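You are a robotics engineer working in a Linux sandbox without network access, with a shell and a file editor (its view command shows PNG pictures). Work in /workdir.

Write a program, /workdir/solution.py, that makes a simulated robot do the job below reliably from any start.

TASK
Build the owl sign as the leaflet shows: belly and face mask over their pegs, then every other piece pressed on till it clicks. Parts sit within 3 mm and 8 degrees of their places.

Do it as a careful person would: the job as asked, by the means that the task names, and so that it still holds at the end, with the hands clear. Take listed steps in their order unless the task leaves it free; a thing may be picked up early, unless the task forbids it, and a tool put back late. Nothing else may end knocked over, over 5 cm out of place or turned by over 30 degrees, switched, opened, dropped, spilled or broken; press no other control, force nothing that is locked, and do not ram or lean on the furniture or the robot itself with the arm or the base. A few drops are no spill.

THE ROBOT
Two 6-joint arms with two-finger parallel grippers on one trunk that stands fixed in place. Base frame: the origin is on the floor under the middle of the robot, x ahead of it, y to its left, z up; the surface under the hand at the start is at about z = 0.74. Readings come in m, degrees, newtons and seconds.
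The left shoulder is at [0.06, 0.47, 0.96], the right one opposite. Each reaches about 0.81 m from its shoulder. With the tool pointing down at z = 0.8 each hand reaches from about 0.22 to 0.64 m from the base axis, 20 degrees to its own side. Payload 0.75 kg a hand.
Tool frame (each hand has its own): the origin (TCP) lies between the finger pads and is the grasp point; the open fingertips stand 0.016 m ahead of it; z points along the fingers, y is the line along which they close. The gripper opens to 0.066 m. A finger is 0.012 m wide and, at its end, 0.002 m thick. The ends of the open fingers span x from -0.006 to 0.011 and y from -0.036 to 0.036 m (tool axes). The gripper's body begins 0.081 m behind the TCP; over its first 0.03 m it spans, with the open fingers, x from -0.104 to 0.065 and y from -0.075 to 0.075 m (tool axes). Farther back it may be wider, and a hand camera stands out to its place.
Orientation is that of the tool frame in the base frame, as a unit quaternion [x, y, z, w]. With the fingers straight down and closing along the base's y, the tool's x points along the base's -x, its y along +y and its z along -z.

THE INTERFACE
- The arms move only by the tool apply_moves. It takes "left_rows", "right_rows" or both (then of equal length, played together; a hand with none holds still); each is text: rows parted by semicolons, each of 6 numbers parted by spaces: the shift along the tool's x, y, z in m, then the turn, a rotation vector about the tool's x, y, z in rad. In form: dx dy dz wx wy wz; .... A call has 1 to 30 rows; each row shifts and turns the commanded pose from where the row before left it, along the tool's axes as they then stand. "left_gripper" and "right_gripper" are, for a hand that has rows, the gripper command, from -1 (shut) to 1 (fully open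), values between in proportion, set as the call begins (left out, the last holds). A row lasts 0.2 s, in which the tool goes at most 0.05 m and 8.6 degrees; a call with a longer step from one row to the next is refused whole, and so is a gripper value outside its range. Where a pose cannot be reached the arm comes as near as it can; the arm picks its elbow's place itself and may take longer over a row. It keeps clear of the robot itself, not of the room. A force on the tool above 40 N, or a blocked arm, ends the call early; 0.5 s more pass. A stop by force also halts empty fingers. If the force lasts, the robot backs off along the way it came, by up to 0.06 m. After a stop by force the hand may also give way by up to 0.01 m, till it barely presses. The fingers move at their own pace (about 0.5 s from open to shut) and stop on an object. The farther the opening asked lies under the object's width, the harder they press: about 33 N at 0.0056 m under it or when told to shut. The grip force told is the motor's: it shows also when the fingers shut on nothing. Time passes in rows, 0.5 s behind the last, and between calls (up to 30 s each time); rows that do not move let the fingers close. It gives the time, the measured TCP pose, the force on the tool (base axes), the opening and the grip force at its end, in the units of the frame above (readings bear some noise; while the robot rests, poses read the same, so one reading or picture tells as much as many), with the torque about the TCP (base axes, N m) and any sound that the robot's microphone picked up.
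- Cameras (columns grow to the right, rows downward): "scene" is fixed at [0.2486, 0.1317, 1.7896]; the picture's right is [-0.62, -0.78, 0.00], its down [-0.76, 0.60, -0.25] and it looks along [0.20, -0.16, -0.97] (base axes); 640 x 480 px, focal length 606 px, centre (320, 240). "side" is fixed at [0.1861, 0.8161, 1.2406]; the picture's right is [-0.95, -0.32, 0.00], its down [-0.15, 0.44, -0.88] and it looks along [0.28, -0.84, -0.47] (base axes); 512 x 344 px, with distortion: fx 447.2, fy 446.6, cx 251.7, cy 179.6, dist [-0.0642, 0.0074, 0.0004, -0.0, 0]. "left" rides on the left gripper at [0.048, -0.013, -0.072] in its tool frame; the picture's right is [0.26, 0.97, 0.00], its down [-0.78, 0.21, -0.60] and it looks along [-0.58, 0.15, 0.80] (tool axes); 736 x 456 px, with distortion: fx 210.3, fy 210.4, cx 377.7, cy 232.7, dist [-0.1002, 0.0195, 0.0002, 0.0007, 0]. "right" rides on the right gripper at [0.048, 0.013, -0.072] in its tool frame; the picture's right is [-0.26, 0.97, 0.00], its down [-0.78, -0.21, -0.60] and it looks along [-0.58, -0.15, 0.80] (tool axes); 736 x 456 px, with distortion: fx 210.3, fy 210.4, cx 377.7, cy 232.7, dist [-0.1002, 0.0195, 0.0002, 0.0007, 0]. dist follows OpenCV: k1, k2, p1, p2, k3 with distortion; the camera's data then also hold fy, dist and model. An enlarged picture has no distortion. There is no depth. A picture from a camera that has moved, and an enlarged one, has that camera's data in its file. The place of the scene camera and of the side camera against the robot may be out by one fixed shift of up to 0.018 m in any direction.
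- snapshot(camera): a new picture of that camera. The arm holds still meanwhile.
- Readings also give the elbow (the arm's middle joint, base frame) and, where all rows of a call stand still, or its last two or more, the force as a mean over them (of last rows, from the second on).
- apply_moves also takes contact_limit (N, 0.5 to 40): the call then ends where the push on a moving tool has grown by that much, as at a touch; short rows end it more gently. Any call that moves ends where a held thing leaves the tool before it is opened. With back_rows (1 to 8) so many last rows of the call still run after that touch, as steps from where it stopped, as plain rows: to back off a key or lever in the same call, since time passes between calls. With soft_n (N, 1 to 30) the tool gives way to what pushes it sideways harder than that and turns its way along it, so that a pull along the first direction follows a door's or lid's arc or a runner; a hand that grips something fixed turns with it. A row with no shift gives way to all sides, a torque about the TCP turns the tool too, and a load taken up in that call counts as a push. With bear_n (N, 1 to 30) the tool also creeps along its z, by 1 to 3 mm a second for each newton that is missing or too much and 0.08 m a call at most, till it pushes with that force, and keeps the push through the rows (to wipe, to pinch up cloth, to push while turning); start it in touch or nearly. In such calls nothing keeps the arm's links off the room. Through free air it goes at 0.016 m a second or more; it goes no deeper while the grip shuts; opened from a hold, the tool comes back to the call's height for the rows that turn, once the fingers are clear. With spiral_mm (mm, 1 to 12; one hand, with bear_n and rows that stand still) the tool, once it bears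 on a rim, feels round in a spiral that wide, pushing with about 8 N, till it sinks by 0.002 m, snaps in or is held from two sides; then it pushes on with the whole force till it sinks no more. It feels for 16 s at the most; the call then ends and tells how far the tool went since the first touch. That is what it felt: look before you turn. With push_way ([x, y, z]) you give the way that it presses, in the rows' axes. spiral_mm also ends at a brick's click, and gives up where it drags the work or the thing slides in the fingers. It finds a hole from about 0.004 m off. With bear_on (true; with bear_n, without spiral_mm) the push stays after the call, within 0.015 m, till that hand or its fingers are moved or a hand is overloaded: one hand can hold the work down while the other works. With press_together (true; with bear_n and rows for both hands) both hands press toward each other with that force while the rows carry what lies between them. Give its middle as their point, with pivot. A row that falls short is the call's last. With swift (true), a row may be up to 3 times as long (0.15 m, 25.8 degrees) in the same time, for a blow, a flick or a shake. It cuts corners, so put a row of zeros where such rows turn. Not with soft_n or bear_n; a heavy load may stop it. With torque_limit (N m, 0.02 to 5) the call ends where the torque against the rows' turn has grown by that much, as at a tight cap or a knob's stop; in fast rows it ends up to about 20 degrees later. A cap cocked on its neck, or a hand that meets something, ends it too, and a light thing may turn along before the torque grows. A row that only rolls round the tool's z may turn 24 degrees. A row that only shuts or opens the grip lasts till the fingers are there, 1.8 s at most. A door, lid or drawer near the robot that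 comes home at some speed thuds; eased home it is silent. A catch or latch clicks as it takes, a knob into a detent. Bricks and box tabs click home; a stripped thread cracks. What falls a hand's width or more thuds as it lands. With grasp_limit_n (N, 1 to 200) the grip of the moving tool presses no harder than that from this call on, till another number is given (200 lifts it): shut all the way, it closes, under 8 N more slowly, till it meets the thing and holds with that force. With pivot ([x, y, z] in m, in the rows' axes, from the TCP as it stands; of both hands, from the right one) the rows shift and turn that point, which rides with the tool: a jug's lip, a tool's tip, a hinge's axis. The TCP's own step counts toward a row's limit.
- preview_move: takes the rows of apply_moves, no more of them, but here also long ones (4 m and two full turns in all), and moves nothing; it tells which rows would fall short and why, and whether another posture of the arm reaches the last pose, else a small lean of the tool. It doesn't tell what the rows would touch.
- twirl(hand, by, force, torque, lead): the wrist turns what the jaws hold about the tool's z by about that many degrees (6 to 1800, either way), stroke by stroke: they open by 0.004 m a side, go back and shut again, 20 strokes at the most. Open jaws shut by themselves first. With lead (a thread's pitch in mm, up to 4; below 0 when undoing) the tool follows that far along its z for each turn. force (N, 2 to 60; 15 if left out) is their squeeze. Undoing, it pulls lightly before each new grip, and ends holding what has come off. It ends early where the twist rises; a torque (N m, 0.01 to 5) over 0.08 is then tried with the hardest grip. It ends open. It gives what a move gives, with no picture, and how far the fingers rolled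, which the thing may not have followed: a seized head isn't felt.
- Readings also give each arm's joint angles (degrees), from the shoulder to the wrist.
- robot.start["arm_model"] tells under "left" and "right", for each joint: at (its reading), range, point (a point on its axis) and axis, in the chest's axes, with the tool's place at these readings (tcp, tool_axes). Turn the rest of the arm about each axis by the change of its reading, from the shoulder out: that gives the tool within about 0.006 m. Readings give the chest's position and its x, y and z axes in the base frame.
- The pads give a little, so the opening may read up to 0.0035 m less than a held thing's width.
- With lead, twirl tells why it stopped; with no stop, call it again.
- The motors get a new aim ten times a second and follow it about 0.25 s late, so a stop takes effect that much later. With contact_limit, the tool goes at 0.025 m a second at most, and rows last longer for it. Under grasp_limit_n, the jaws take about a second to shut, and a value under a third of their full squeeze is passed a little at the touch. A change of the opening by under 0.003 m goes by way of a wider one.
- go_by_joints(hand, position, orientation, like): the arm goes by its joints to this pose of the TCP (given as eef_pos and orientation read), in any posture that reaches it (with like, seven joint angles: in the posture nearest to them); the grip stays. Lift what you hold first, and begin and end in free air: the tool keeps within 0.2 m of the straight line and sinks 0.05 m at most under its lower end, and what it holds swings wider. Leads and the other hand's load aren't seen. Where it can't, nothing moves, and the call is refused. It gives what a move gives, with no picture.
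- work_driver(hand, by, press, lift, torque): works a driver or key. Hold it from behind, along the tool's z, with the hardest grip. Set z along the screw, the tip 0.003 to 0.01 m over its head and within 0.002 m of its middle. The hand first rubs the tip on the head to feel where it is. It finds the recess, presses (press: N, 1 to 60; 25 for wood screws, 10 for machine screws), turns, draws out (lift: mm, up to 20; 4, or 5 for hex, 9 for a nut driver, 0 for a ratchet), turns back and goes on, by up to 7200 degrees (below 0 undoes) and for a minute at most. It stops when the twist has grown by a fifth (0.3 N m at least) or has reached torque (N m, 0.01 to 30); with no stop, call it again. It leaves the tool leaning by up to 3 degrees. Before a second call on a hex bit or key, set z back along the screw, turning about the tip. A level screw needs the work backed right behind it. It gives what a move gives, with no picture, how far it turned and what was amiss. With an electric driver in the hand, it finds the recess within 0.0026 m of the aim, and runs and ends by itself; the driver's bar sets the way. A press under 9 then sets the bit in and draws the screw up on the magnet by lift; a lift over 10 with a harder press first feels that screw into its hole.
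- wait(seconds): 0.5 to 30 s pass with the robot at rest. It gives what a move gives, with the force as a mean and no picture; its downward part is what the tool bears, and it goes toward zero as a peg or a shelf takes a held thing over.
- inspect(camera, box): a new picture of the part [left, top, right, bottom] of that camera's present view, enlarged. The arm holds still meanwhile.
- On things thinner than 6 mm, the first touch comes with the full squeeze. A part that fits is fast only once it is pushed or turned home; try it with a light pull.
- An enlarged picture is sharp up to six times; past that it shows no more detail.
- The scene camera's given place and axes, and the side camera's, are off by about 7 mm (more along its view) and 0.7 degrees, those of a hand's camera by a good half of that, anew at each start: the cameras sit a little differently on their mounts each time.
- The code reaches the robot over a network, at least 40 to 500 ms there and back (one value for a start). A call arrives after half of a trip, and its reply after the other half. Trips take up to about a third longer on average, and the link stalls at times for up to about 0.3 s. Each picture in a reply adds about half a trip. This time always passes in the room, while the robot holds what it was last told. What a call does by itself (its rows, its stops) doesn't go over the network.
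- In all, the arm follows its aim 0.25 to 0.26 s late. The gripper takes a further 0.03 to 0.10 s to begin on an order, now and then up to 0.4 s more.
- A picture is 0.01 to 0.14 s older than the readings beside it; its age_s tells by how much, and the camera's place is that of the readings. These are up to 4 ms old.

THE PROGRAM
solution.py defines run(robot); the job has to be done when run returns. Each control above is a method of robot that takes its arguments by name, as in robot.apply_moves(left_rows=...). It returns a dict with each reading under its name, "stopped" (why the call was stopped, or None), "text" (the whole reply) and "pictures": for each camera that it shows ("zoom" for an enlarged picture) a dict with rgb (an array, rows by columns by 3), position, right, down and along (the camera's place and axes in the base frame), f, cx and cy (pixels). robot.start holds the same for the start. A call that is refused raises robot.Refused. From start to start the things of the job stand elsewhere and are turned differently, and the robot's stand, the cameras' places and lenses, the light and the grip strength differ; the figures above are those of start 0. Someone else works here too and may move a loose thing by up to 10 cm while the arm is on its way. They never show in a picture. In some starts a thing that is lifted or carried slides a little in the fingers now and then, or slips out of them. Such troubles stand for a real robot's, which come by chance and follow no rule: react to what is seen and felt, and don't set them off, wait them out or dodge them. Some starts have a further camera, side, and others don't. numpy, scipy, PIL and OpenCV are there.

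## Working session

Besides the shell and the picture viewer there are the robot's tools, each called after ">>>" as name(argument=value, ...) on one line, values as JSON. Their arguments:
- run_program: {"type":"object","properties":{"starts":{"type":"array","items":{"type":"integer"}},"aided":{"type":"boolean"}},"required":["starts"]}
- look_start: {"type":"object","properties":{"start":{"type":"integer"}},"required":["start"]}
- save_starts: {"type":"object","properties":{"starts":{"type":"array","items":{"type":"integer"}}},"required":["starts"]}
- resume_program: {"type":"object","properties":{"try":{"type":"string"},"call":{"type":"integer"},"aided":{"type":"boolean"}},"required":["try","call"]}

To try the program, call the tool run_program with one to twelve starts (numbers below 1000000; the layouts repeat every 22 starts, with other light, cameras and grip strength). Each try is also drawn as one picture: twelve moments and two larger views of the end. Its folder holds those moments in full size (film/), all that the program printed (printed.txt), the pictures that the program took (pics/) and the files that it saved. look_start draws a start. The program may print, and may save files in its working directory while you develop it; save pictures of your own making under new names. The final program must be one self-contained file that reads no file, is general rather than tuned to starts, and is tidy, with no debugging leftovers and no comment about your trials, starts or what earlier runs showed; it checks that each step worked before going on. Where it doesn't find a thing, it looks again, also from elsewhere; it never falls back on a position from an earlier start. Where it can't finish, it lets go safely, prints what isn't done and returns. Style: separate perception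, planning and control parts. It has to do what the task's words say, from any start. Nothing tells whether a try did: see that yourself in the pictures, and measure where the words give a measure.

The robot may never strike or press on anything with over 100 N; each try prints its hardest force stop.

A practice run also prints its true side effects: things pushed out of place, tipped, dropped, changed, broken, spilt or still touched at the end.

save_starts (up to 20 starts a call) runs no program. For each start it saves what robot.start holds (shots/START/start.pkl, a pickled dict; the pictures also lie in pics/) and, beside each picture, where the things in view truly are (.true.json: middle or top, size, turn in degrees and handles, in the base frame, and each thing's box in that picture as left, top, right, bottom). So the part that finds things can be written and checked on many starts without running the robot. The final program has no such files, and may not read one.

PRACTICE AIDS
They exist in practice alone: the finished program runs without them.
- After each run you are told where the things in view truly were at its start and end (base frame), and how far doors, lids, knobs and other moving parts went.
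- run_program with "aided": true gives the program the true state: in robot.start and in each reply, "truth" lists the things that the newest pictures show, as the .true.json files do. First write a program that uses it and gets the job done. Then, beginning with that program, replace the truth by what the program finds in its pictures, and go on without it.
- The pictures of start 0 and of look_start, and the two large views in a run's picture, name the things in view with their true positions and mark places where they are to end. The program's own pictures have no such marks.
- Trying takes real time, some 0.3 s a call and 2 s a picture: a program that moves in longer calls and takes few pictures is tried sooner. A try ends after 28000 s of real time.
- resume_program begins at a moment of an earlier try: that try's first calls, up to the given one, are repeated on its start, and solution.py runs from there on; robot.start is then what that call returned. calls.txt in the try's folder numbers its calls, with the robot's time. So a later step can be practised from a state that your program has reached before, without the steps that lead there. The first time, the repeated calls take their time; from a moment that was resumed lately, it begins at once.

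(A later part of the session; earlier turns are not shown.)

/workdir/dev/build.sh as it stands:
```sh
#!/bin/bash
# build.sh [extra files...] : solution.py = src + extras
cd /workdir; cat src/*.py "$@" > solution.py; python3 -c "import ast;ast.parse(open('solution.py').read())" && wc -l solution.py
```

View /workdir/runs/051_start3317/film.png

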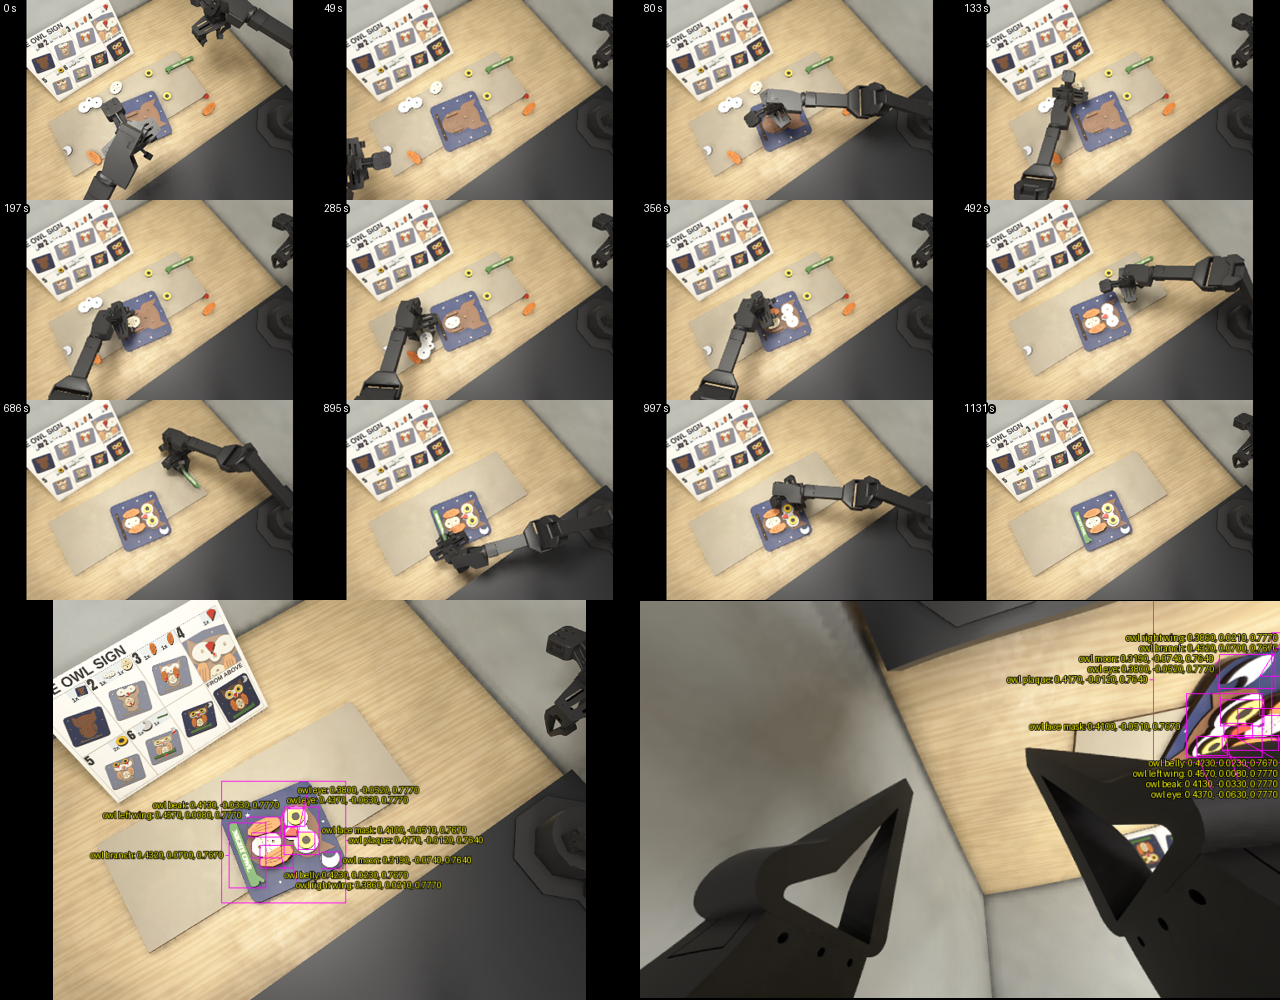

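```bash
cd /workdir && grep -c "Not sure" runs/05[01]_start33*/printed.txt | grep -v ":0"; awk '$2>680' runs/051_start3317/calls.txt | awk '{printf "%s:%s:%s  ", $1,$2,substr($4,1,1)} END{print ""}'; ls runs/051_start3317/pics | tail -12; cat src/e_kinematics.py | head -120; grep -n "def upright_pose" -A32 src/g_planner.py; grep -n "def travel_path" -A45 src/g_planner.py; cat dev/debug.py
```

```text
400:686.3:a  401:691.3:a  402:692.9:a  403:694.2:a  404:695.5:a  405:696.7:a  406:698.1:a  407:699.1:a  408:701.7:a  409:705.3:a  410:705.4:i  411:709.0:a  412:710.2:a  413:711.6:a  414:712.7:a  415:713.9:a  416:715.1:a  417:718.5:a  418:719.7:a  419:721.9:a  420:722.0:i  421:726.4:a  422:728.0:a  423:729.2:a  424:730.4:a  425:731.4:a  426:732.8:a  427:733.8:a  428:736.4:a  429:744.0:a  430:747.6:a  431:747.7:i  432:750.8:a  433:752.2:a  434:753.2:a  435:754.4:a  436:755.6:a  437:758.4:a  438:759.6:a  439:761.8:a  440:761.9:i  441:765.7:a  442:767.3:a  443:768.5:a  444:769.7:a  445:770.7:a  446:772.1:a  447:773.1:a  448:775.7:a  449:783.5:a  450:786.1:a  451:786.2:i  452:789.8:a  453:791.2:a  454:792.6:a  455:793.8:a  456:796.4:a  457:797.6:a  458:799.8:a  459:799.9:i  460:807.0:a  461:813.6:a  462:813.6:i  463:813.9:i  464:815.7:a  465:816.9:a  466:817.9:a  467:819.7:a  468:821.4:a  469:828.1:a  470:834.8:a  471:836.6:a  472:838.2:a  473:839.4:a  474:840.6:a  475:841.8:a  476:842.8:a  477:845.4:a  478:846.6:a  479:847.6:a  480:849.8:a  481:854.8:a  482:854.9:i  483:855.1:i  484:855.2:i  485:855.4:i  486:855.5:i  487:855.7:i  488:862.8:a  489:862.9:i  490:866.7:a  491:867.9:a  492:869.3:a  493:870.3:a  494:871.5:a  495:872.5:a  496:875.1:a  497:876.3:a  498:878.5:a  499:878.6:i  500:886.6:a  501:893.3:a  502:894.7:a  503:894.8:i  504:895.0:i  505:896.6:a  506:897.9:a  507:898.9:a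  508:899.9:a  509:901.3:a  510:902.3:a  511:903.3:a  512:904.3:a  513:905.2:a  514:906.2:a  515:908.0:a  516:909.6:a  517:916.2:a  518:922.8:a  519:924.8:a  520:926.4:a  521:927.6:a  522:928.8:a  523:929.9:a  524:931.3:a  525:932.3:a  526:934.9:a  527:936.1:a  528:937.1:a  529:939.3:a  530:944.5:a  531:944.6:i  532:944.8:i  533:944.9:i  534:945.1:i  535:945.2:i  536:945.4:i  537:952.6:a  538:952.7:i  539:955.5:a  540:956.9:a  541:958.3:a  542:959.3:a  543:960.5:a  544:963.1:a  545:964.3:a  546:966.5:a  547:966.6:i  548:973.9:a  549:980.5:a  550:981.5:a  551:981.6:i  552:981.8:i  553:983.4:a  554:985.0:a  555:986.2:a  556:987.2:a  557:988.0:a  558:989.0:a  559:990.8:a  560:997.5:a  561:1004.0:a  562:1005.6:a  563:1007.5:a  564:1008.7:a  565:1009.7:a  566:1011.1:a  567:1012.1:a  568:1014.7:a  569:1016.1:a  570:1017.1:a  571:1019.3:a  572:1024.3:a  573:1024.4:i  574:1024.6:i  575:1024.7:i  576:1024.9:i  577:1025.0:i  578:1025.2:i  579:1032.5:a  580:1032.6:i  581:1035.2:a  582:1036.4:a  583:1037.4:a  584:1038.4:a  585:1039.8:a  586:1041.0:a  587:1043.6:a  588:1044.8:a  589:1047.0:a  590:1047.1:i  591:1054.0:a  592:1060.6:a  593:1060.7:i  594:1060.8:i  595:1062.5:a  596:1063.5:a  597:1064.5:a  598:1065.5:a  599:1066.5:a  600:1067.5:a  601:1068.5:a  602:1069.7:a  603:1070.9:a  604:1072.1:a  605:1073.3:a  606:1074.5:a  607:1075.7:a  608:1077.3:a  609:1078.3:a  610:1080.9:a  611:1081.0:i  612:1081.3:i  613:1088.2:a  614:1092.0:a  615:1099.0:a  616:1105.2:a  617:1106.6:a  618:1107.8:a  619:1109.0:a  620:1110.2:a  621:1111.4:a  622:1112.7:a  623:1113.7:a  624:1116.3:a  625:1117.9:a  626:1124.5:a  627:1131.1:a  
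631_zoom.json
631_zoom.png
641_zoom.json
641_zoom.png
645_zoom.json
645_zoom.png
646_zoom.json
646_zoom.png
663_zoom.json
663_zoom.png
664_zoom.json
664_zoom.png


# ----------------------------------------------------------------------------
# Planning: the arms' kinematics
# ----------------------------------------------------------------------------

WRIST_TO_TOOL = np.array([[0.0, 0, 1], [0, 1, 0], [-1, 0, 0]])
ELBOW_OFFSET = np.arctan2(0.06, 0.3)
PLATFORM_FRONT, PLATFORM_TOP = 0.2, 0.82


def about(axis, angles):
    """Turns about the x, y or z axis, one for each angle."""
    angles = np.asarray(angles, float)
    i, j = (axis + 1) % 3, (axis + 2) % 3
    matrices = np.zeros(angles.shape + (3, 3))
    matrices[..., axis, axis] = 1
    matrices[..., i, i] = matrices[..., j, j] = np.cos(angles)
    matrices[..., j, i], matrices[..., i, j] = np.sin(angles), -np.sin(angles)
    return matrices


def tool_axes(heading, lean):
    """Fingers down, leaning toward the heading; with a lean above 0 the camera is on the low side."""
    return about(2, heading) @ about(1, -np.asarray(lean)) @ np.diag([-1.0, 1, -1])


class Chain:
    """Waist, shoulder, elbow, forearm roll, wrist pitch and wrist roll of one arm."""

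    def __init__(self, model, chest):
        points = np.array(model["point"]) + chest
        self.shoulder = points[1]
        self.upper, self.fore = norm(points[3] - points[1]), norm(points[5] - points[3])
        self.hand = norm(np.array(model["tcp"]) + chest - points[5])
        self.limits = np.radians(np.delete(model["range"], 2, 0))

    def forward(self, joints):
        waist, shoulder, elbow, roll, pitch, twist = np.moveaxis(joints, -1, 0)
        upper = about(2, waist) @ about(1, shoulder + ELBOW_OFFSET - np.pi / 2)
        fore = about(2, waist) @ about(1, shoulder + elbow - np.pi / 2)
        axes = fore @ about(0, roll) @ about(1, pitch) @ about(0, twist) @ WRIST_TO_TOOL
        position = self.shoulder + self.upper * upper[..., 0] + self.fore * fore[..., 0] + self.hand * axes[..., 2]
        return make_pose(position, axes)

    def joints(self, poses):
        wrist = poses[..., :3, 3] - self.hand * poses[..., :3, 2] - self.shoulder
        waist = np.arctan2(wrist[..., 1], wrist[..., 0])
        bend = np.arccos(np.clip((norm(wrist) ** 2 - self.upper ** 2 - self.fore ** 2)
                                 / (2 * self.upper * self.fore), -1, 1))
        rise = (np.arctan2(wrist[..., 2], norm(wrist[..., :2]))
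                + np.arctan2(self.fore * np.sin(bend), self.upper + self.fore * np.cos(bend)))
        fore = about(2, waist) @ about(1, bend - rise)
        m = np.swapaxes(fore, -1, -2) @ poses[..., :3, :3] @ WRIST_TO_TOOL.T
        return np.stack([waist, np.pi / 2 - rise - ELBOW_OFFSET, bend + ELBOW_OFFSET,
                         np.arctan2(m[..., 1, 0], -m[..., 2, 0]), np.arccos(np.clip(m[..., 0, 0], -1, 1)),
                         np.arctan2(m[..., 0, 1], m[..., 0, 2])], -1)

    def strain(self, joints):
        """A cost that grows as postures near the arm's bounds; it is infinite for those beyond."""
        hand = apply_each(self.forward(joints), HAND_POINTS)
        gap = np.maximum(hand[..., 0] - PLATFORM_FRONT, hand[..., 2] - PLATFORM_TOP).min(-1)
        joints = np.degrees(joints)
        bend, roll, pitch = joints[..., 2] - np.degrees(ELBOW_OFFSET), np.abs(joints[..., 3]), joints[..., 4]
        margin = np.minimum(joints - np.degrees(self.limits[:, 0]), np.degrees(self.limits[:, 1]) - joints).min(-1)
        cost = (np.maximum(50 - bend, 0) / 22) ** 2 + (np.maximum(32 - pitch, 0) / 11) ** 2 + (roll / 70) ** 2
        cost += (np.maximum(14 - margin, 0) / 6) ** 2 + (np.maximum(0.03 - gap, 0) / 0.012) ** 2
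        return np.where((bend > 16) & (pitch > 11) & (roll < 105) & (margin > 1.5) & (gap > 0.012), cost, np.inf)


class Calibration:
    """The errors of an arm's joint readings, base and camera mount, learnt from views of the plaque."""

    SPREAD = np.r_[np.radians([1.5, 0.7, 0.7, 4, 4, 4]), [20 * MM] * 3, [4 * MM] * 3, np.radians([0.4] * 3)]
    NOISE = np.r_[[0.4 * MM] * 3, np.radians([0.12] * 3)]

    def __init__(self, chain, given_mount):
        self.chain, self.given_mount = chain, given_mount
        self.forget()

    def forget(self):
        self.errors, self.sightings = np.zeros(15), []

    @property
    def mount(self):
        return nudged(self.given_mount, self.errors[9:])

    def tool(self, joints):
        """Where the tool is at these joint readings."""
        return shifted(self.chain.forward(joints + self.errors[:6]), self.errors[6:9])

    def joints(self, poses):
        """What the joints read when the tool is at these poses."""
        return self.chain.joints(shifted(poses, -self.errors[6:9])) - self.errors[:6]

    def learn(self, joints, seen, plaque):
        """Add a sighting of the plaque in the camera's frame. Returns the worst misfit, in units of the noise."""
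        self.sightings.append((joints, seen, plaque))

        def misfits(scaled):
            self.errors = scaled * self.SPREAD
            gaps = [difference(self.tool(q) @ self.mount @ local, known) for q, local, known in self.sightings]
            return np.r_[np.ravel(gaps / self.NOISE), scaled]
        return np.abs(misfits(least_squares(misfits, self.errors / self.SPREAD).x)).max()
348:def upright_pose(world, arms, point, camera_side=None):
349-    """The arm and pose that have the fingertips at this point, as upright as can be."""
350-    relief = world.relief().widened(8 * MM)
351-    poses = tools_at(point, LEANS)
352-    hand, fingers = apply_each(poses, HAND_POINTS), apply_each(poses, finger_points(FULL_OPENING))
353-    room = np.min([relief.clearance(hand), world.leaflet_gap(hand) - 0.01, world.leaflet_gap(fingers)], 0)
354-    cost = np.where(room > 5 * MM, (angle_between(poses[:, :3, 2], -UP) / 0.35) ** 2, 1000)
355-    if camera_side is not None:
356-        cost += (angle_between(poses[:, :3, 0], camera_side) / 0.3) ** 2
357-    costs = [cost + np.maximum(arm.strain(poses), arm.strain(shifted(poses, LOOK_HEIGHT * UP))) + arm.is_parked
358-             for arm in arms]
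359-    if np.min(costs) >= 1000:
360-        raise Setback("no arm reaches there")
361-    arm, index = np.unravel_index(np.argmin(costs), np.shape(costs))
362-    return arms[arm], poses[index]
363-
364-
365-def travel_path(world, arm, goal):
366-    """Poses from the tool's to the goal that pass over everything, keeping a held piece as level as can be."""
367-    start, end, load = arm.joints, arm.calibration.joints(goal), arm.load
368-    count = 3 + int(np.abs(end - start).max() / np.radians(5))
369-    shares = np.linspace(0, 1, count)[:, None]
370-    sweep = arm.calibration.tool(start + shares * (end - start))
371-    points = np.vstack([finger_points(arm.opening), HAND_POINTS])
372-    righting = np.zeros((count, 3))
373-    if load is not None:
374-        points = np.vstack([points, apply(load.pose, load.kind.ring[::3] - THICKNESS * UP)])
375-        normals = (sweep @ load.pose)[:, :3, 2]
376-        righting = np.cross(normals, unit(normals[0] + shares * (normals[-1] - normals[0])))
377-    relief = world.relief().widened(0.018)
378-    inward, arch = unit((arm.chain.shoulder - sweep[:, :3, 3]) * (1, 1, 0)), np.sqrt(4 * shares * (1 - shares))
379-    options = []
380-    for levelling, pull, rise in itertools.product((1, 0.5, 0) if load else (0,), (0, 0.03, 0.07, 0.12), (0, 0.06)):
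365:def travel_path(world, arm, goal):
366-    """Poses from the tool's to the goal that pass over everything, keeping a held piece as level as can be."""
367-    start, end, load = arm.joints, arm.calibration.joints(goal), arm.load
368-    count = 3 + int(np.abs(end - start).max() / np.radians(5))
369-    shares = np.linspace(0, 1, count)[:, None]
370-    sweep = arm.calibration.tool(start + shares * (end - start))
371-    points = np.vstack([finger_points(arm.opening), HAND_POINTS])
372-    righting = np.zeros((count, 3))
373-    if load is not None:
374-        points = np.vstack([points, apply(load.pose, load.kind.ring[::3] - THICKNESS * UP)])
375-        normals = (sweep @ load.pose)[:, :3, 2]
376-        righting = np.cross(normals, unit(normals[0] + shares * (normals[-1] - normals[0])))
377-    relief = world.relief().widened(0.018)
378-    inward, arch = unit((arm.chain.shoulder - sweep[:, :3, 3]) * (1, 1, 0)), np.sqrt(4 * shares * (1 - shares))
379-    options = []
380-    for levelling, pull, rise in itertools.product((1, 0.5, 0) if load else (0,), (0, 0.03, 0.07, 0.12), (0, 0.06)):
381-        poses = shifted(turned_about(sweep, levelling * righting, sweep[:, :3, 3]), arch * (pull * inward + rise * UP))
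382-        lift = maximum_filter1d(np.maximum(TRAVEL_ROOM - relief.clearance(apply_each(poses, points)), 0), 3)
383-        poses = shifted(poses, lift[:, None] * UP)
384-        gap = world.leaflet_gap(apply_each(poses, points))
385-        jump = np.abs(np.diff(arm.calibration.joints(poses), axis=0)).max()
386-        cost = (np.minimum(arm.strain(poses), 30).mean() + 10 * (pull + rise) + 300 * np.maximum(0.03 - gap, 0).mean()
387-                + 10 * (1 - levelling) * norm(righting).max() + 100 * (jump > 0.6))
388-        options.append((cost, poses))
389-    return [*min(options, key=lambda option: option[0])[1], goal]


# ---- dev hooks -------------------------------------------------------------
import pickle, sys, time, os
np.set_printoptions(precision=1, suppress=True, linewidth=200)
LOGF = open('out.txt', 'w'); DUMP = []; NOW = {'t': 0, 'n': 0, 'truth': None}
def L(*a): LOGF.write(f"{NOW['n']:4d} {NOW['t']:6.1f} " + ' '.join(str(x) for x in a) + '\n'); LOGF.flush()
def dd(a, b):
    d = difference(a, b); return np.r_[d[:3] * 1e3, np.degrees(d[3:])]
def callers(skip=2, n=3):
    f = sys._getframe(skip); names = []
    while f and len(names) < n:
        if not f.f_code.co_name.startswith(('<', 'w_')): names.append(f.f_code.co_name)
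        f = f.f_back
    return '<'.join(names)
class Spy:
    def __init__(s, robot): s.__dict__['r'] = robot
    def __getattr__(s, name):
        f = getattr(s.r, name)
        if not callable(f) or name == 'Refused': return f
        def w_call(**k):
            r = f(**k); NOW['n'] += 1; NOW['t'] = r.get('time', NOW['t']); NOW['truth'] = r.get('truth', NOW['truth'])
            extra = [l for l in r['text'].split('\n') if not l.startswith(('left_', 'right_', 'time', 'chest', 'stops so far')) and 'joints allow' not in l]
            extra = extra if name == 'apply_moves' else [l for l in extra if l.startswith('heard')]
            if extra: L('  TEXT', extra, r['stopped'])
            return r
        return w_call
def wrap(owner, name):
    def deco(g):
        old = getattr(owner, name) if owner else globals()[name]
        def w_new(*a, **k): return g(old, *a, **k)
        if owner: setattr(owner, name, w_new)
        else: globals()[name] = w_new
    return deco
@wrap(Arm, 'follow')
def w_follow(old, arm, poses, *a, **k):
    try: return old(arm, poses, *a, **k)
    finally: L(' mv', arm.side[0], callers(), 'p', arm.pose[:3, 3] * 1e3, 'err', dd(arm.pose, poses[-1]), 'F', arm.force, f'w {arm.opening*1e3:.1f}')
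@wrap(Arm, 'creep')
def w_creep(old, arm, pose, *a, **k):
    try: return old(arm, pose, *a, **k)
    finally: L(' cr', arm.side[0], callers(n=2), 'err', dd(arm.pose, pose) if 'press' not in callers() else arm.pose[:3, 3] * 1e3, 'F', arm.force, f'w {arm.opening*1e3:.1f}')
@wrap(Arm, 'close')
def w_close(old, arm):
    p = arm.pose
    try: return old(arm)
    finally: L(' close', arm.side[0], 'moved', dd(arm.pose, p), 'F', arm.force, f'w {arm.opening*1e3:.1f}')
@wrap(Arm, 'open')
def w_open(old, arm, *a):
    p = arm.pose
    try: return old(arm, *a)
    finally: L(' open', arm.side[0], 'moved', dd(arm.pose, p), 'F', arm.force, f'w {arm.opening*1e3:.1f}')
@wrap(Arm, 'relax')
def w_relax(old, arm):
    p = arm.pose
    try: return old(arm)
    finally: L(' relax', arm.side[0], 'moved', dd(arm.pose, p), 'F', arm.force)
@wrap(Arm, 'lower')
def w_lower(old, arm, *a):
    r = old(arm, *a); L('lower', callers(n=1), f'left {r*1e3:.1f}'); return r
@wrap(World, 'offset')
def w_offset(old, w, piece, place):
    r = old(w, piece, place)
    if r[0] < .02: L('offset', piece.kind.name, np.array(r) * 1e3, dd(inverse(w.plaque) @ piece.pose, place))
    return r
@wrap(Builder, 'mount')
def w_mount(old, b, kind, place):
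    L('=== STEP', kind.name)
    try: old(b, kind, place); L('=== DONE', kind.name)
    except Setback as e: L('=== SETBACK', kind.name, e); raise
def overlay(tag, view, models, pose, solids=(), guess=None, **more):
    im = view.rgb.astype(np.uint8)[:, :, ::-1].copy(); blocked = view.cover(solids, pose)
    cv2.drawContours(im, cv2.findContours(blocked, cv2.RETR_LIST, cv2.CHAIN_APPROX_NONE)[0], -1, (255, 255, 0), 1)
    for model in models:
        e = Edges(view, [view.cover(solids, pose @ flat_pose(0, 0, model.floor)), view.cover(solids)], model, pose, .001)
        if len(e.points):
            px = view.project(apply(pose, e.points))
            for p, a, b, s in zip(px, np.sum((px - e.pixels) * e.across, -1), e.strength, e.scale):
                cv2.circle(im, tuple(np.rint(p * 16).astype(int).tolist()), 20, (0, 255, 0) if abs(a) < max(1, .00025 * s) and b > .3 else (0, 0, 255), -1, cv2.LINE_AA, 4)
    cv2.putText(im, f"{NOW['n']} {tag}", (4, 18), 0, .6, (255, 0, 255), 2)
    cv2.imwrite(f"o{NOW['n']:04d}_{tag.split()[0]}.jpg", im, [cv2.IMWRITE_JPEG_QUALITY, 75])
    d = dict(view.__dict__); d['rgb'] = cv2.imencode('.jpg', view.rgb.astype(np.uint8), [cv2.IMWRITE_JPEG_QUALITY, 95, cv2.IMWRITE_JPEG_SAMPLING_FACTOR, cv2.IMWRITE_JPEG_SAMPLING_FACTOR_444])[1]; d['blocked'] = cv2.imencode('.png', view.blocked)[1]
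    d['foreground'] = [np.float32(s) for s in view.foreground]
    DUMP.append(dict(n=NOW['n'], tag=tag, view=d, pose=pose, guess=guess, solids=[np.float32(s) for s in solids], truth=NOW['truth'], **more))
@wrap(None, 'refine_plaque')
def w_rp(old, view, guess, done, doubt):
    t = time.process_time(); f = old(view, guess, done, doubt)
    L('plaque', callers(), f'sup {f.support:.2f} n {f.count} e {f.error:.2f}', 'moved', dd(f.pose, guess), f'{time.process_time()-t:.1f}s')
    overlay('scene' if 'overview' in callers() else 'plaque', view, plaque_models(done), f.pose, mounted(f.pose, done), guess, done=len(done)); return f
@wrap(None, 'refine_piece')
def w_rq(old, kind, view, guess, solids, reach):
    t = time.process_time(); m, p = old(kind, view, guess, solids, reach)
    L('piece', kind.name, callers(), f'merit {m:.2f}', 'moved', dd(p, guess), 'at', p[:3, 3] * 1e3, f'tilt {np.degrees(tilt_of(p)):.1f} {time.process_time()-t:.1f}s')
    overlay('piece ' + 'back ' * kind.is_back + kind.name, view, [kind.model], p, solids, guess); return m, p
@wrap(Calibration, 'learn')
def w_learn(old, c, *a):
    r = old(c, *a); L('learn', f'{r:.1f}', np.degrees(c.errors[:6]), c.errors[6:12] * 1e3, np.degrees(c.errors[12:])); return r
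@wrap(Planner, 'pick')
def w_pick(old, p, *a):
    t = time.process_time(); b = old(p, *a)
    L('pick', p.kind.name, f'cost {b.cost:.1f}', *((b.arm.side, 'q', np.degrees(b.arm.calibration.joints(b.pose)).round(), 'tip', apply(inverse(p.piece.pose) @ b.pose, TIP) * 1e3, f'lean {np.degrees(np.arcsin(-b.pose[2,0])):.0f} w {b.width*1e3:.1f}') if b.arm else ()), f'{time.process_time()-t:.1f}s'); return b
@wrap(None, 'refine_load')
def w_load(old, kind, view, guess, tool):
    t = time.process_time(); f = old(kind, view, guess, tool)
    L('load', kind.name, f'sup {f.support:.2f} n {f.count} e {f.error:.2f}', 'moved', dd(f.pose, guess), f'tilt {np.degrees(tilt_of(f.pose)):.1f}', 'tip', apply(inverse(f.pose) @ tool, TIP) * 1e3, f'{time.process_time()-t:.1f}s')
    overlay('load ' + 'back ' * kind.is_back + kind.name, view, [kind.model], f.pose, guess=guess, tool=tool); return f
@wrap(Scout, 'survey')
def w_survey(old, b, *a, **k):
    r = old(b, *a, **k); w = b.world
    L('odd', *[f"{t['name'][4:]} {np.array(t['centre'])*1e3} t{t['tilt']};" for t in NOW['truth'] or [] if t['tilt'] > 33 and 'owl' in t['name']])
    L('survey', 'plaque', w.plaque[:3, 3] * 1e3, f'{np.degrees(yaw_of(w.plaque)):.1f}', *[f'{p.kind.name} {p.middle*1e3} t{np.degrees(tilt_of(p.pose)):.0f};' for p in w.loose]); return r
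@wrap(Planner, 'nudge')
def w_nudge(old, p):
    r = old(p); L('nudge', p.kind.name, f'{r.cost:.1f}', *((r.arm.side, apply(r.poses[0], TIP) * 1e3, apply(r.poses[-1], TIP) * 1e3, f'lean {np.degrees(angle_between(r.poses[0, :3, 2], -UP)):.0f}') if r.arm else ())); return r
@wrap(Scout, 'likely_spots')
def w_patches(old, *a):
    r = old(*a); L('patches', *(np.array(r) * 1e3)); return r
@wrap(None, 'find_pieces')
def w_find(old, kinds, view, z, *a):
    r = old(kinds, view, z, *a)
    if 'survey' not in callers(n=4) and (r or not DUMP or DUMP[-1]['n'] != NOW['n']):
        L('find', callers(), *[f'{k.name}{"-back" * k.is_back} {m:.2f} {apply(p, k.middle) * 1e3} t{np.degrees(tilt_of(p)):.0f} n{p[:3, 2]}' for m, k, p in r])
        overlay('find ' + kinds[0].name, view, [r[0][1].model] if r else [], r[0][2] if r else np.eye(4), z=z)
    return r
_run = run
def run(robot):
    try: _run(Spy(robot))
    except BaseException:
        import traceback; L(traceback.format_exc()); print('CRASH', traceback.format_exc()[-200:])
    finally:
        L('TRUTH', *[f"{t['name']} {np.array(t['centre'])*1e3} y{t['yaw']} t{t['tilt']};" for t in NOW['truth'] or []])
        pickle.dump(DUMP, open('dump.pkl', 'wb'))
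```

```bash
cd /workdir && cp solution.py dev/solution_050.py && dev/build.sh dev/debug.py
```

```text
2377 solution.py
```

>>> run_program(starts=[3317,3311], aided=true)

```text
start 3317: the program ran to its end; ended at 1250 s after 725 calls; force stops 0; side effects: none; picture: runs/052_start3317/film.png
truly, at the start (base frame, m): owl plaque middle [0.416, -0.009, 0.764], turned 170.0 degrees; owl belly middle [0.61, 0.002, 0.754], turned 32.0 degrees; owl face mask middle [0.609, 0.139, 0.754], turned 77.0 degrees; owl branch middle [0.539, -0.313, 0.754], turned 83.0 degrees; owl right wing middle [0.287, -0.295, 0.745], turned 10.0 degrees; owl left wing middle [0.393, 0.239, 0.754], turned 109.0 degrees; owl beak middle [0.343, -0.317, 0.752], turned 169.0 degrees; owl eye middle [0.443, -0.169, 0.754], turned -83.0 degrees; owl eye middle [0.586, -0.164, 0.754], turned -31.0 degrees; owl moon middle [0.481, 0.319, 0.754], turned -70.0 degrees; beige work board middle [0.494, 0.002, 0.744], turned -92.0 degrees
truly, at the end (base frame, m): owl plaque middle [0.417, -0.006, 0.764], turned 169.0 degrees; owl belly middle [0.423, 0.028, 0.767], turned 168.0 degrees; owl face mask middle [0.409, -0.045, 0.767], turned 169.0 degrees; owl branch middle [0.433, 0.076, 0.767], turned 169.0 degrees; owl right wing middle [0.386, 0.027, 0.777], turned 170.0 degrees; owl left wing middle [0.457, 0.013, 0.777], turned 169.0 degrees; owl beak middle [0.412, -0.028, 0.777], turned 169.0 degrees; owl eye middle [0.436, -0.057, 0.777], turned -41.0 degrees; owl eye middle [0.379, -0.046, 0.777], turned -4.0 degrees; owl moon middle [0.317, -0.067, 0.764], turned 169.0 degrees
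Setback: no way of holding the branch reaches its place.
Setback: no way of holding the branch reaches its place.
The owl sign is built.

start 3311: the program ran to its end; ended at 818 s after 507 calls; force stops 0; side effects: none; picture: runs/052_start3311/film.png
truly, at the start (base frame, m): owl plaque middle [0.497, 0.032, 0.764], turned -89.0 degrees; owl belly middle [0.507, 0.186, 0.754], turned -95.0 degrees; owl face mask middle [0.617, 0.228, 0.754], turned 80.0 degrees; owl branch middle [0.476, -0.125, 0.754], turned 0.0 degrees; owl right wing middle [0.45, -0.264, 0.754], turned 69.0 degrees; owl left wing middle [0.634, 0.372, 0.754], turned -82.0 degrees; owl beak middle [0.379, -0.203, 0.754], turned -22.0 degrees; owl eye middle [0.552, -0.366, 0.745], turned 30.0 degrees; owl eye middle [0.322, -0.265, 0.745], turned 96.0 degrees; owl moon middle [0.482, 0.288, 0.754], turned -149.0 degrees; beige work board middle [0.502, 0.032, 0.744], turned -89.0 degrees
truly, at the end (base frame, m): owl plaque middle [0.499, 0.036, 0.764], turned -89.0 degrees; owl belly middle [0.462, 0.035, 0.767], turned -89.0 degrees; owl face mask middle [0.538, 0.037, 0.767], turned -89.0 degrees; owl branch middle [0.415, 0.034, 0.767], turned -89.0 degrees; owl right wing middle [0.472, 0.0, 0.777], turned -89.0 degrees; owl left wing middle [0.471, 0.072, 0.777], turned -89.0 degrees; owl beak middle [0.52, 0.037, 0.777], turned -89.0 degrees; owl eye middle [0.545, 0.008, 0.777], turned -11.0 degrees; owl eye middle [0.544, 0.066, 0.777], turned -145.0 degrees; owl moon middle [0.578, -0.048, 0.764], turned -88.0 degrees
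The owl sign is built.
```

```bash
cd /workdir && cp dev/solution_050.py solution.py && cmp solution.py runs/051_start3321/solution.py && echo restored; awk '/STEP branch/{f=1} f' runs/052_start3317/out.txt | grep -E "STEP|SETBACK|DONE|pick|survey|TEXT|nudge|lay_down|hover" | grep -v " cr " | cut -c1-230 | head -90
```

```text
restored
 394  661.8 === STEP branch
 396  674.1  mv l park<overview<survey p [ 249.7  531.4 1019.5] err [-0.3  1.4 -0.5 -1.5 -0.8 -0.2] F [2.7 0.9 0.5] w 65.6
 402  674.1 plaque overview<survey<locate sup 0.97 n 1136 e 0.21 moved [-0.3  0.3 -0.7  0.  -0.2 -0. ] 0.2s
 402  674.1 survey plaque [406.1  -6.9 759. ] 169.4 branch [ 536.9 -309.7  760.1] t3;
 402  674.1 pick branch cost 7.6 right q [ 32.  55.  66. -33.  73. -63.] tip [13.1 -1.7 -5.1] lean -35 w 29.7 0.6s
 404  682.9 pick branch cost 7.6 right q [ 33.  53.  69. -35.  70. -60.] tip [13.1 -1.7 -5.1] lean -35 w 29.7 0.6s
 415  709.8  mv r travel<lay_down<fetch p [ 492.7 -282.4  787.2] err [-0.3  0.1  0.3 -0.2 -0.1 -0.2] F [ 0.5 -0.1 -0.7] w 19.1
 416  711.4  mv r lay_down<fetch<mount p [ 490.5 -282.4  775.8] err [-2.5  0.   1.9 -0.1  0.4  0. ] F [-2.2 -0.4  0.7] w 19.1
 419  715.0 lower lay_down left 0.8
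 422  720.0  mv r rise<let_go<lay_down p [ 495.8 -282.4  810.6] err [ 1.  -0.4 -2.  -0.1 -0.  -0. ] F [ 2.5 -0.1 -2.2] w 29.2
 422  720.0 pick branch cost 7.5 right q [13. 55. 65. 27. 82. 39.] tip [13.1 -1.7 -5.1] lean -35 w 29.7 0.5s
 424  723.1 pick branch cost 7.5 right q [14. 56. 63. 25. 84. 41.] tip [13.1 -1.7 -5.1] lean -33 w 29.7 0.5s
 439  746.2  mv r travel<lay_down<fetch p [ 492.8 -283.4  790. ] err [ 0.  -0.4  2.1 -0.4  0.   0.1] F [ 4.2  0.6 -2.7] w 19.5
 440  748.0  mv r lay_down<fetch<mount p [ 491.9 -281.9  775.4] err [-0.8  1.   0.4  0.3 -0.1  0.1] F [-0.5  0.3  0. ] w 19.5
 442  750.5 lower lay_down left -0.5
 445  755.5  mv r rise<let_go<lay_down p [ 491.8 -284.3  810.9] err [ 0.1 -0.7 -1.4 -0.2 -0.1  0. ] F [ 2.3  1.3 -2.3] w 29.0
 445  755.5 pick branch cost 9.3 right q [  13.   54.   67.   27.   82. -141.] tip [13.1 -1.7 -5.1] lean 35 w 29.7 0.8s
 448  766.6 pick branch cost 9.3 right q [  13.   54.   68.   27.   81. -141.] tip [13.1 -1.7 -5.1] lean 35 w 29.7 0.8s
 458  785.2  mv r travel<lay_down<fetch p [ 487.2 -273.   789.5] err [ 0.7  0.1  1.2  0.3 -0.   0.1] F [ 4.5  0.6 -2.3] w 19.5
 459  786.8  mv r lay_down<fetch<mount p [ 487.  -273.4  777.1] err [ 0.6 -0.2  1.9  0.  -0.3 -0.4] F [ 0.2 -0.5  1.4] w 19.5
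 462  790.3 lower lay_down left -0.2
 465  795.7  mv r rise<let_go<lay_down p [ 486.8 -273.5  811.2] err [-1.  -1.4 -2.1 -0.4  0.1  0.2] F [ 2.9  0.7 -2.3] w 29.4
 465  795.7 pick branch cost 9.8 right q [ 7. 56. 66. 33. 82. 43.] tip [37.8 -0.9 -4.8] lean -40 w 24.1 0.6s
 468  805.7 pick branch cost 9.9 right q [ 7. 55. 68. 33. 80. 42.] tip [37.8 -0.9 -4.8] lean -39 w 24.1 0.6s
 482  827.6  mv r travel<lay_down<fetch p [ 506.1 -301.2  787. ] err [ 1.7 -0.9  3.3  0.1 -0.7 -0.2] F [ 0.6 -0.3  1.8] w 21.5
 483  829.4  mv r lay_down<fetch<mount p [ 501.4 -301.8  769.8] err [-3.  -1.5 -0.9 -0.2  0.6 -0.1] F [-3.3 -0.8  1.2] w 21.5
 486  832.6 lower lay_down left 0.8
 489  837.6  mv r rise<let_go<lay_down p [ 507.4 -297.9  805.6] err [-0.5  0.4 -4.5  0.2  0.4  0.1] F [ 2.8  1.3 -1.7] w 31.2
 489  837.6 pick branch cost 8.6 right q [ 24.  39.  90.   3.  48. -98.] tip [14.6 -0.  -7.6] lean 1 w 20.0 0.6s
 492  846.7 pick branch cost 8.8 right q [  22.   40.   89.    7.   50. -104.] tip [14.6  0.  -7.6] lean 5 w 20.0 0.6s
 502  862.4  mv r travel<lay_down<fetch p [ 486.6 -268.4  790.7] err [ 1.5  2.2  3.3  0.3 -0.7  0.1] F [0.1 1.1 1. ] w 19.3
 503  864.2  mv r lay_down<fetch<mount p [ 484.5 -271.4  773.3] err [-0.6 -0.8 -1.1 -0.1  0.3 -0.2] F [-0.9  0.1  0.6] w 19.3
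 506  867.4 lower lay_down left 0.8
 509  872.4  mv r rise<let_go<lay_down p [ 483.2 -271.4  809.6] err [-1.7  0.1 -2.   0.1  0.4  0.2] F [-0.5  0.6 -2. ] w 29.3
 509  872.4 === SETBACK branch no way of holding the branch reaches its place
 513  877.8 === STEP branch
 515  887.3  mv r park<overview<survey p [ 250.6 -530.  1022.3] err [ 0.6  0.   2.3  0.4 -1.7  0.2] F [ 2.5 -0.4  0.4] w 66.2
 521  887.3 plaque overview<survey<locate sup 0.97 n 1137 e 0.21 moved [ 0.1 -0.  -0.4 -0.1 -0.2  0. ] 0.2s
 521  887.3 survey plaque [406.1  -6.9 759. ] 169.4 branch [ 481.  -261.   760.6] t2;
 521  887.3 pick branch cost 10.6 right q [29. 40. 88. -7. 52. 92.] tip [ 0.4 -0.  -7.6] lean 6 w 20.0 0.6s
 523  895.7 pick branch cost 10.7 right q [27. 39. 90. -4. 50. 89.] tip [ 0.4  0.  -7.6] lean 3 w 20.0 0.5s
 534  912.7  mv r travel<lay_down<fetch p [ 481.7 -258.5  790.5] err [ 2.3  1.4  2.6  0.3 -0.6  0.5] F [0.8 0.5 0.7] w 19.3
 535  914.5  mv r lay_down<fetch<mount p [ 479.1 -259.7  774.6] err [-0.3  0.1 -0.3  0.1 -0.1  0. ] F [0.1 0.1 1.2] w 19.3
 538  917.7 lower lay_down left 0.7
 541  922.7  mv r rise<let_go<lay_down p [ 476.5 -262.2  808.8] err [-0.9 -1.3 -2.7 -0.5  0.9 -0.2] F [-0.1  0.6 -3.2] w 28.9
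 541  922.7 pick branch cost 10.5 right q [28. 39. 90. -6. 49. 91.] tip [ 0.4  0.  -7.6] lean 5 w 20.0 0.6s
 543  925.4 pick branch cost 10.6 right q [27. 38. 91. -3. 48. 88.] tip [ 0.4  0.  -7.6] lean 3 w 20.0 0.6s
 555  943.6  mv r travel<lay_down<fetch p [ 484.2 -260.2  794.1] err [ 3.7  2.1  5.3  0.5 -0.7  0.2] F [ 0.7 -0.2  1. ] w 19.2
 556  945.4  mv r lay_down<fetch<mount p [ 478.5 -262.9  773.4] err [-1.9 -0.6 -2.4 -0.1  0.5  0.2] F [-0.4 -0.6  0.5] w 19.2
 560  949.6 lower lay_down left 0.9
 563  954.4  mv r rise<let_go<lay_down p [ 477.6 -264.2  808.2] err [-2.2 -1.3 -3.  -0.2  0.4 -0.2] F [-0.7  0.  -1.6] w 29.2
 563  954.4 pick branch cost 10.8 right q [15. 53. 66. 17. 79. 33.] tip [28.8 -1.6 -5.9] lean -25 w 35.0 0.6s
 565  959.0 pick branch cost 10.8 right q [15. 54. 64. 16. 81. 34.] tip [28.8 -1.6 -5.9] lean -26 w 35.0 0.6s
 575  977.6  mv r travel<lay_down<fetch p [ 496.4 -290.5  784.6] err [-0.8  0.3  1.   0.2  0.1  0.1] F [ 4.3  1.1 -3.4] w 19.5
 576  979.2  mv r lay_down<fetch<mount p [ 495.6 -291.1  771.9] err [-1.6 -0.3  1.2 -0.1  0.1  0.1] F [-1.8  0.5  1.5] w 19.5
 580  983.6 lower lay_down left 1.6
 583  988.6  mv r rise<let_go<lay_down p [ 498.8 -291.3  807.9] err [-0.1 -1.  -2.5 -0.3 -0.1  0. ] F [-1.1 -1.  -2.7] w 29.4
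 583  988.6 pick branch cost 11.7 right q [  16.   52.   68.   17.   78. -147.] tip [28.8 -1.6 -5.9] lean 25 w 35.0 0.6s
 586  999.8 pick branch cost 11.8 right q [  16.   51.   69.   17.   76. -149.] tip [28.8 -1.6 -5.9] lean 24 w 35.0 0.6s
 598 1021.0  mv r travel<lay_down<fetch p [ 495.3 -284.9  791. ] err [ 2.1 -0.   2.   0.3 -0.2 -0.1] F [ 4.2  2.3 -1.6] w 19.5
 599 1022.8  mv r lay_down<fetch<mount p [ 490.7 -285.4  776. ] err [-2.4 -0.5  0.  -0.1  0.   0.1] F [-1.  -1.1  0.7] w 19.5
 601 1025.0 lower lay_down left 0.3
 604 1030.0  mv r rise<let_go<lay_down p [ 493.3 -284.9  811.7] err [ 0.  -0.3 -2.  -0.2  0.4 -0.1] F [-0.2  0.1 -2.3] w 29.2
 604 1030.0 pick branch cost 11.9 right q [ 36.  41.  89. -24.  53. -70.] tip [ 1.6 -0.  -6.3] lean -20 w 20.0 0.9s
 606 1034.8 pick branch cost 11.9 right q [ 36.  41.  89. -24.  54. -70.] tip [ 1.6 -0.  -6.3] lean -21 w 20.0 0.6s
 618 1052.3  mv r travel<lay_down<fetch p [ 475.4 -249.6  791.5] err [ 0.8  3.   3.6  0.6 -0.4 -0.2] F [-2.1 -0.8  1. ] w 19.0
 619 1054.2  mv r lay_down<fetch<mount p [ 476.  -252.4  776.1] err [ 1.4  0.3  1.2 -0.  -0.3  0.2] F [ 0.4  1.7 -0.4] w 19.0
 621 1056.4 lower lay_down left 0.3
 624 1061.4  mv r rise<let_go<lay_down p [ 472.7 -254.8  807.9] err [-1.4 -1.5 -4.9 -0.4  0.7  0. ] F [ 0.   0.8 -1.6] w 29.1
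 624 1061.4 === SETBACK branch no way of holding the branch reaches its place
 628 1066.8 === STEP branch
 630 1074.6  mv r park<overview<survey p [ 248.4 -529.9 1021.3] err [-1.6  0.1  1.3  0.8 -1.8 -0.2] F [ 2.1 -0.7  0.2] w 66.1
 636 1074.6 plaque overview<survey<locate sup 0.97 n 1136 e 0.21 moved [ 0.3  0.  -0.4 -0.1 -0.2  0. ] 0.1s
 636 1074.6 survey plaque [406.3  -6.9 759. ] 169.5 branch [ 478.9 -261.4  760.6] t2;
 636 1074.6 pick branch cost 11.9 right q [13. 56. 64. 25. 84. 42.] tip [13.1 -1.7 -5.1] lean -34 w 29.7 0.5s
 638 1081.6 pick branch cost 12.0 right q [13. 54. 68. 28. 80. 37.] tip [13.1 -1.7 -5.1] lean -34 w 29.7 0.6s
 648 1100.1  mv r travel<lay_down<fetch p [ 492.1 -282.1  785.6] err [ 0.3 -0.7  0.7 -0.4  0.  -0. ] F [ 5.3  0.4 -0.9] w 19.8
 649 1101.7  mv r lay_down<fetch<mount p [ 492.3 -281.7  774.5] err [ 0.5 -0.3  2.6  0.3 -0.2 -0.2] F [ 0.  -0.4  0.5] w 19.8
 651 1104.1 lower lay_down left 0.8
 654 1109.1  mv r rise<let_go<lay_down p [ 489.5 -280.6  807.4] err [-0.9  0.4 -3.   0.1  0.4  0.1] F [ 2.5 -0.3 -2.6] w 29.4
 654 1109.1 pick branch cost 11.9 right q [13. 55. 65. 27. 82. 39.] tip [13.1 -1.7 -5.1] lean -35 w 29.7 0.6s
 656 1112.3 pick branch cost 11.9 right q [13. 54. 67. 27. 81. 38.] tip [13.1 -1.7 -5.1] lean -35 w 29.7 0.5s
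 666 1131.4  mv r travel<lay_down<fetch p [ 489.7 -280.4  785.7] err [-1.1 -0.8  0.9 -0.4 -0.2  0.1] F [ 4.5 -0.3 -2.3] w 19.4
 667 1133.0  mv r lay_down<fetch<mount p [ 488.5 -279.4  772.4] err [-2.4  0.2  0.7  0.1  0.6 -0.3] F [-3.  -0.3  1.6] w 19.4
 670 1136.4 lower lay_down left 0.5
 673 1141.4  mv r rise<let_go<lay_down p [ 494.3 -280.1  807.9] err [-0.8 -0.9 -3.2 -0.2  0.1  0. ] F [ 2.   0.4 -2.4] w 29.0
 673 1141.4 pick branch cost 12.0 right q [   8.   55.   67.   33.   81. -137.] tip [37.8 -0.9 -4.8] lean 40 w 24.1 0.7s
 676 1152.3 pick branch cost 12.0 right q [   8.   56.   66.   33.   83. -136.] tip [37.8 -0.9 -4.8] lean 40 w 24.1 0.6s
 688 1178.5  mv r travel<lay_down<fetch p [298.9 175.1 774.9] err [-1.  -1.7 -3.9 -0.9 -0.8  0.5] F [ 0.6 -1.1  0.3] w 21.3
 689 1179.9  mv r lay_down<fetch<mount p [302.8 176.4 768.5] err [ 2.8 -0.4  2.7  0.1 -0.3 -0.4] F [-0.9 -2.6  0.4] w 21.3
```

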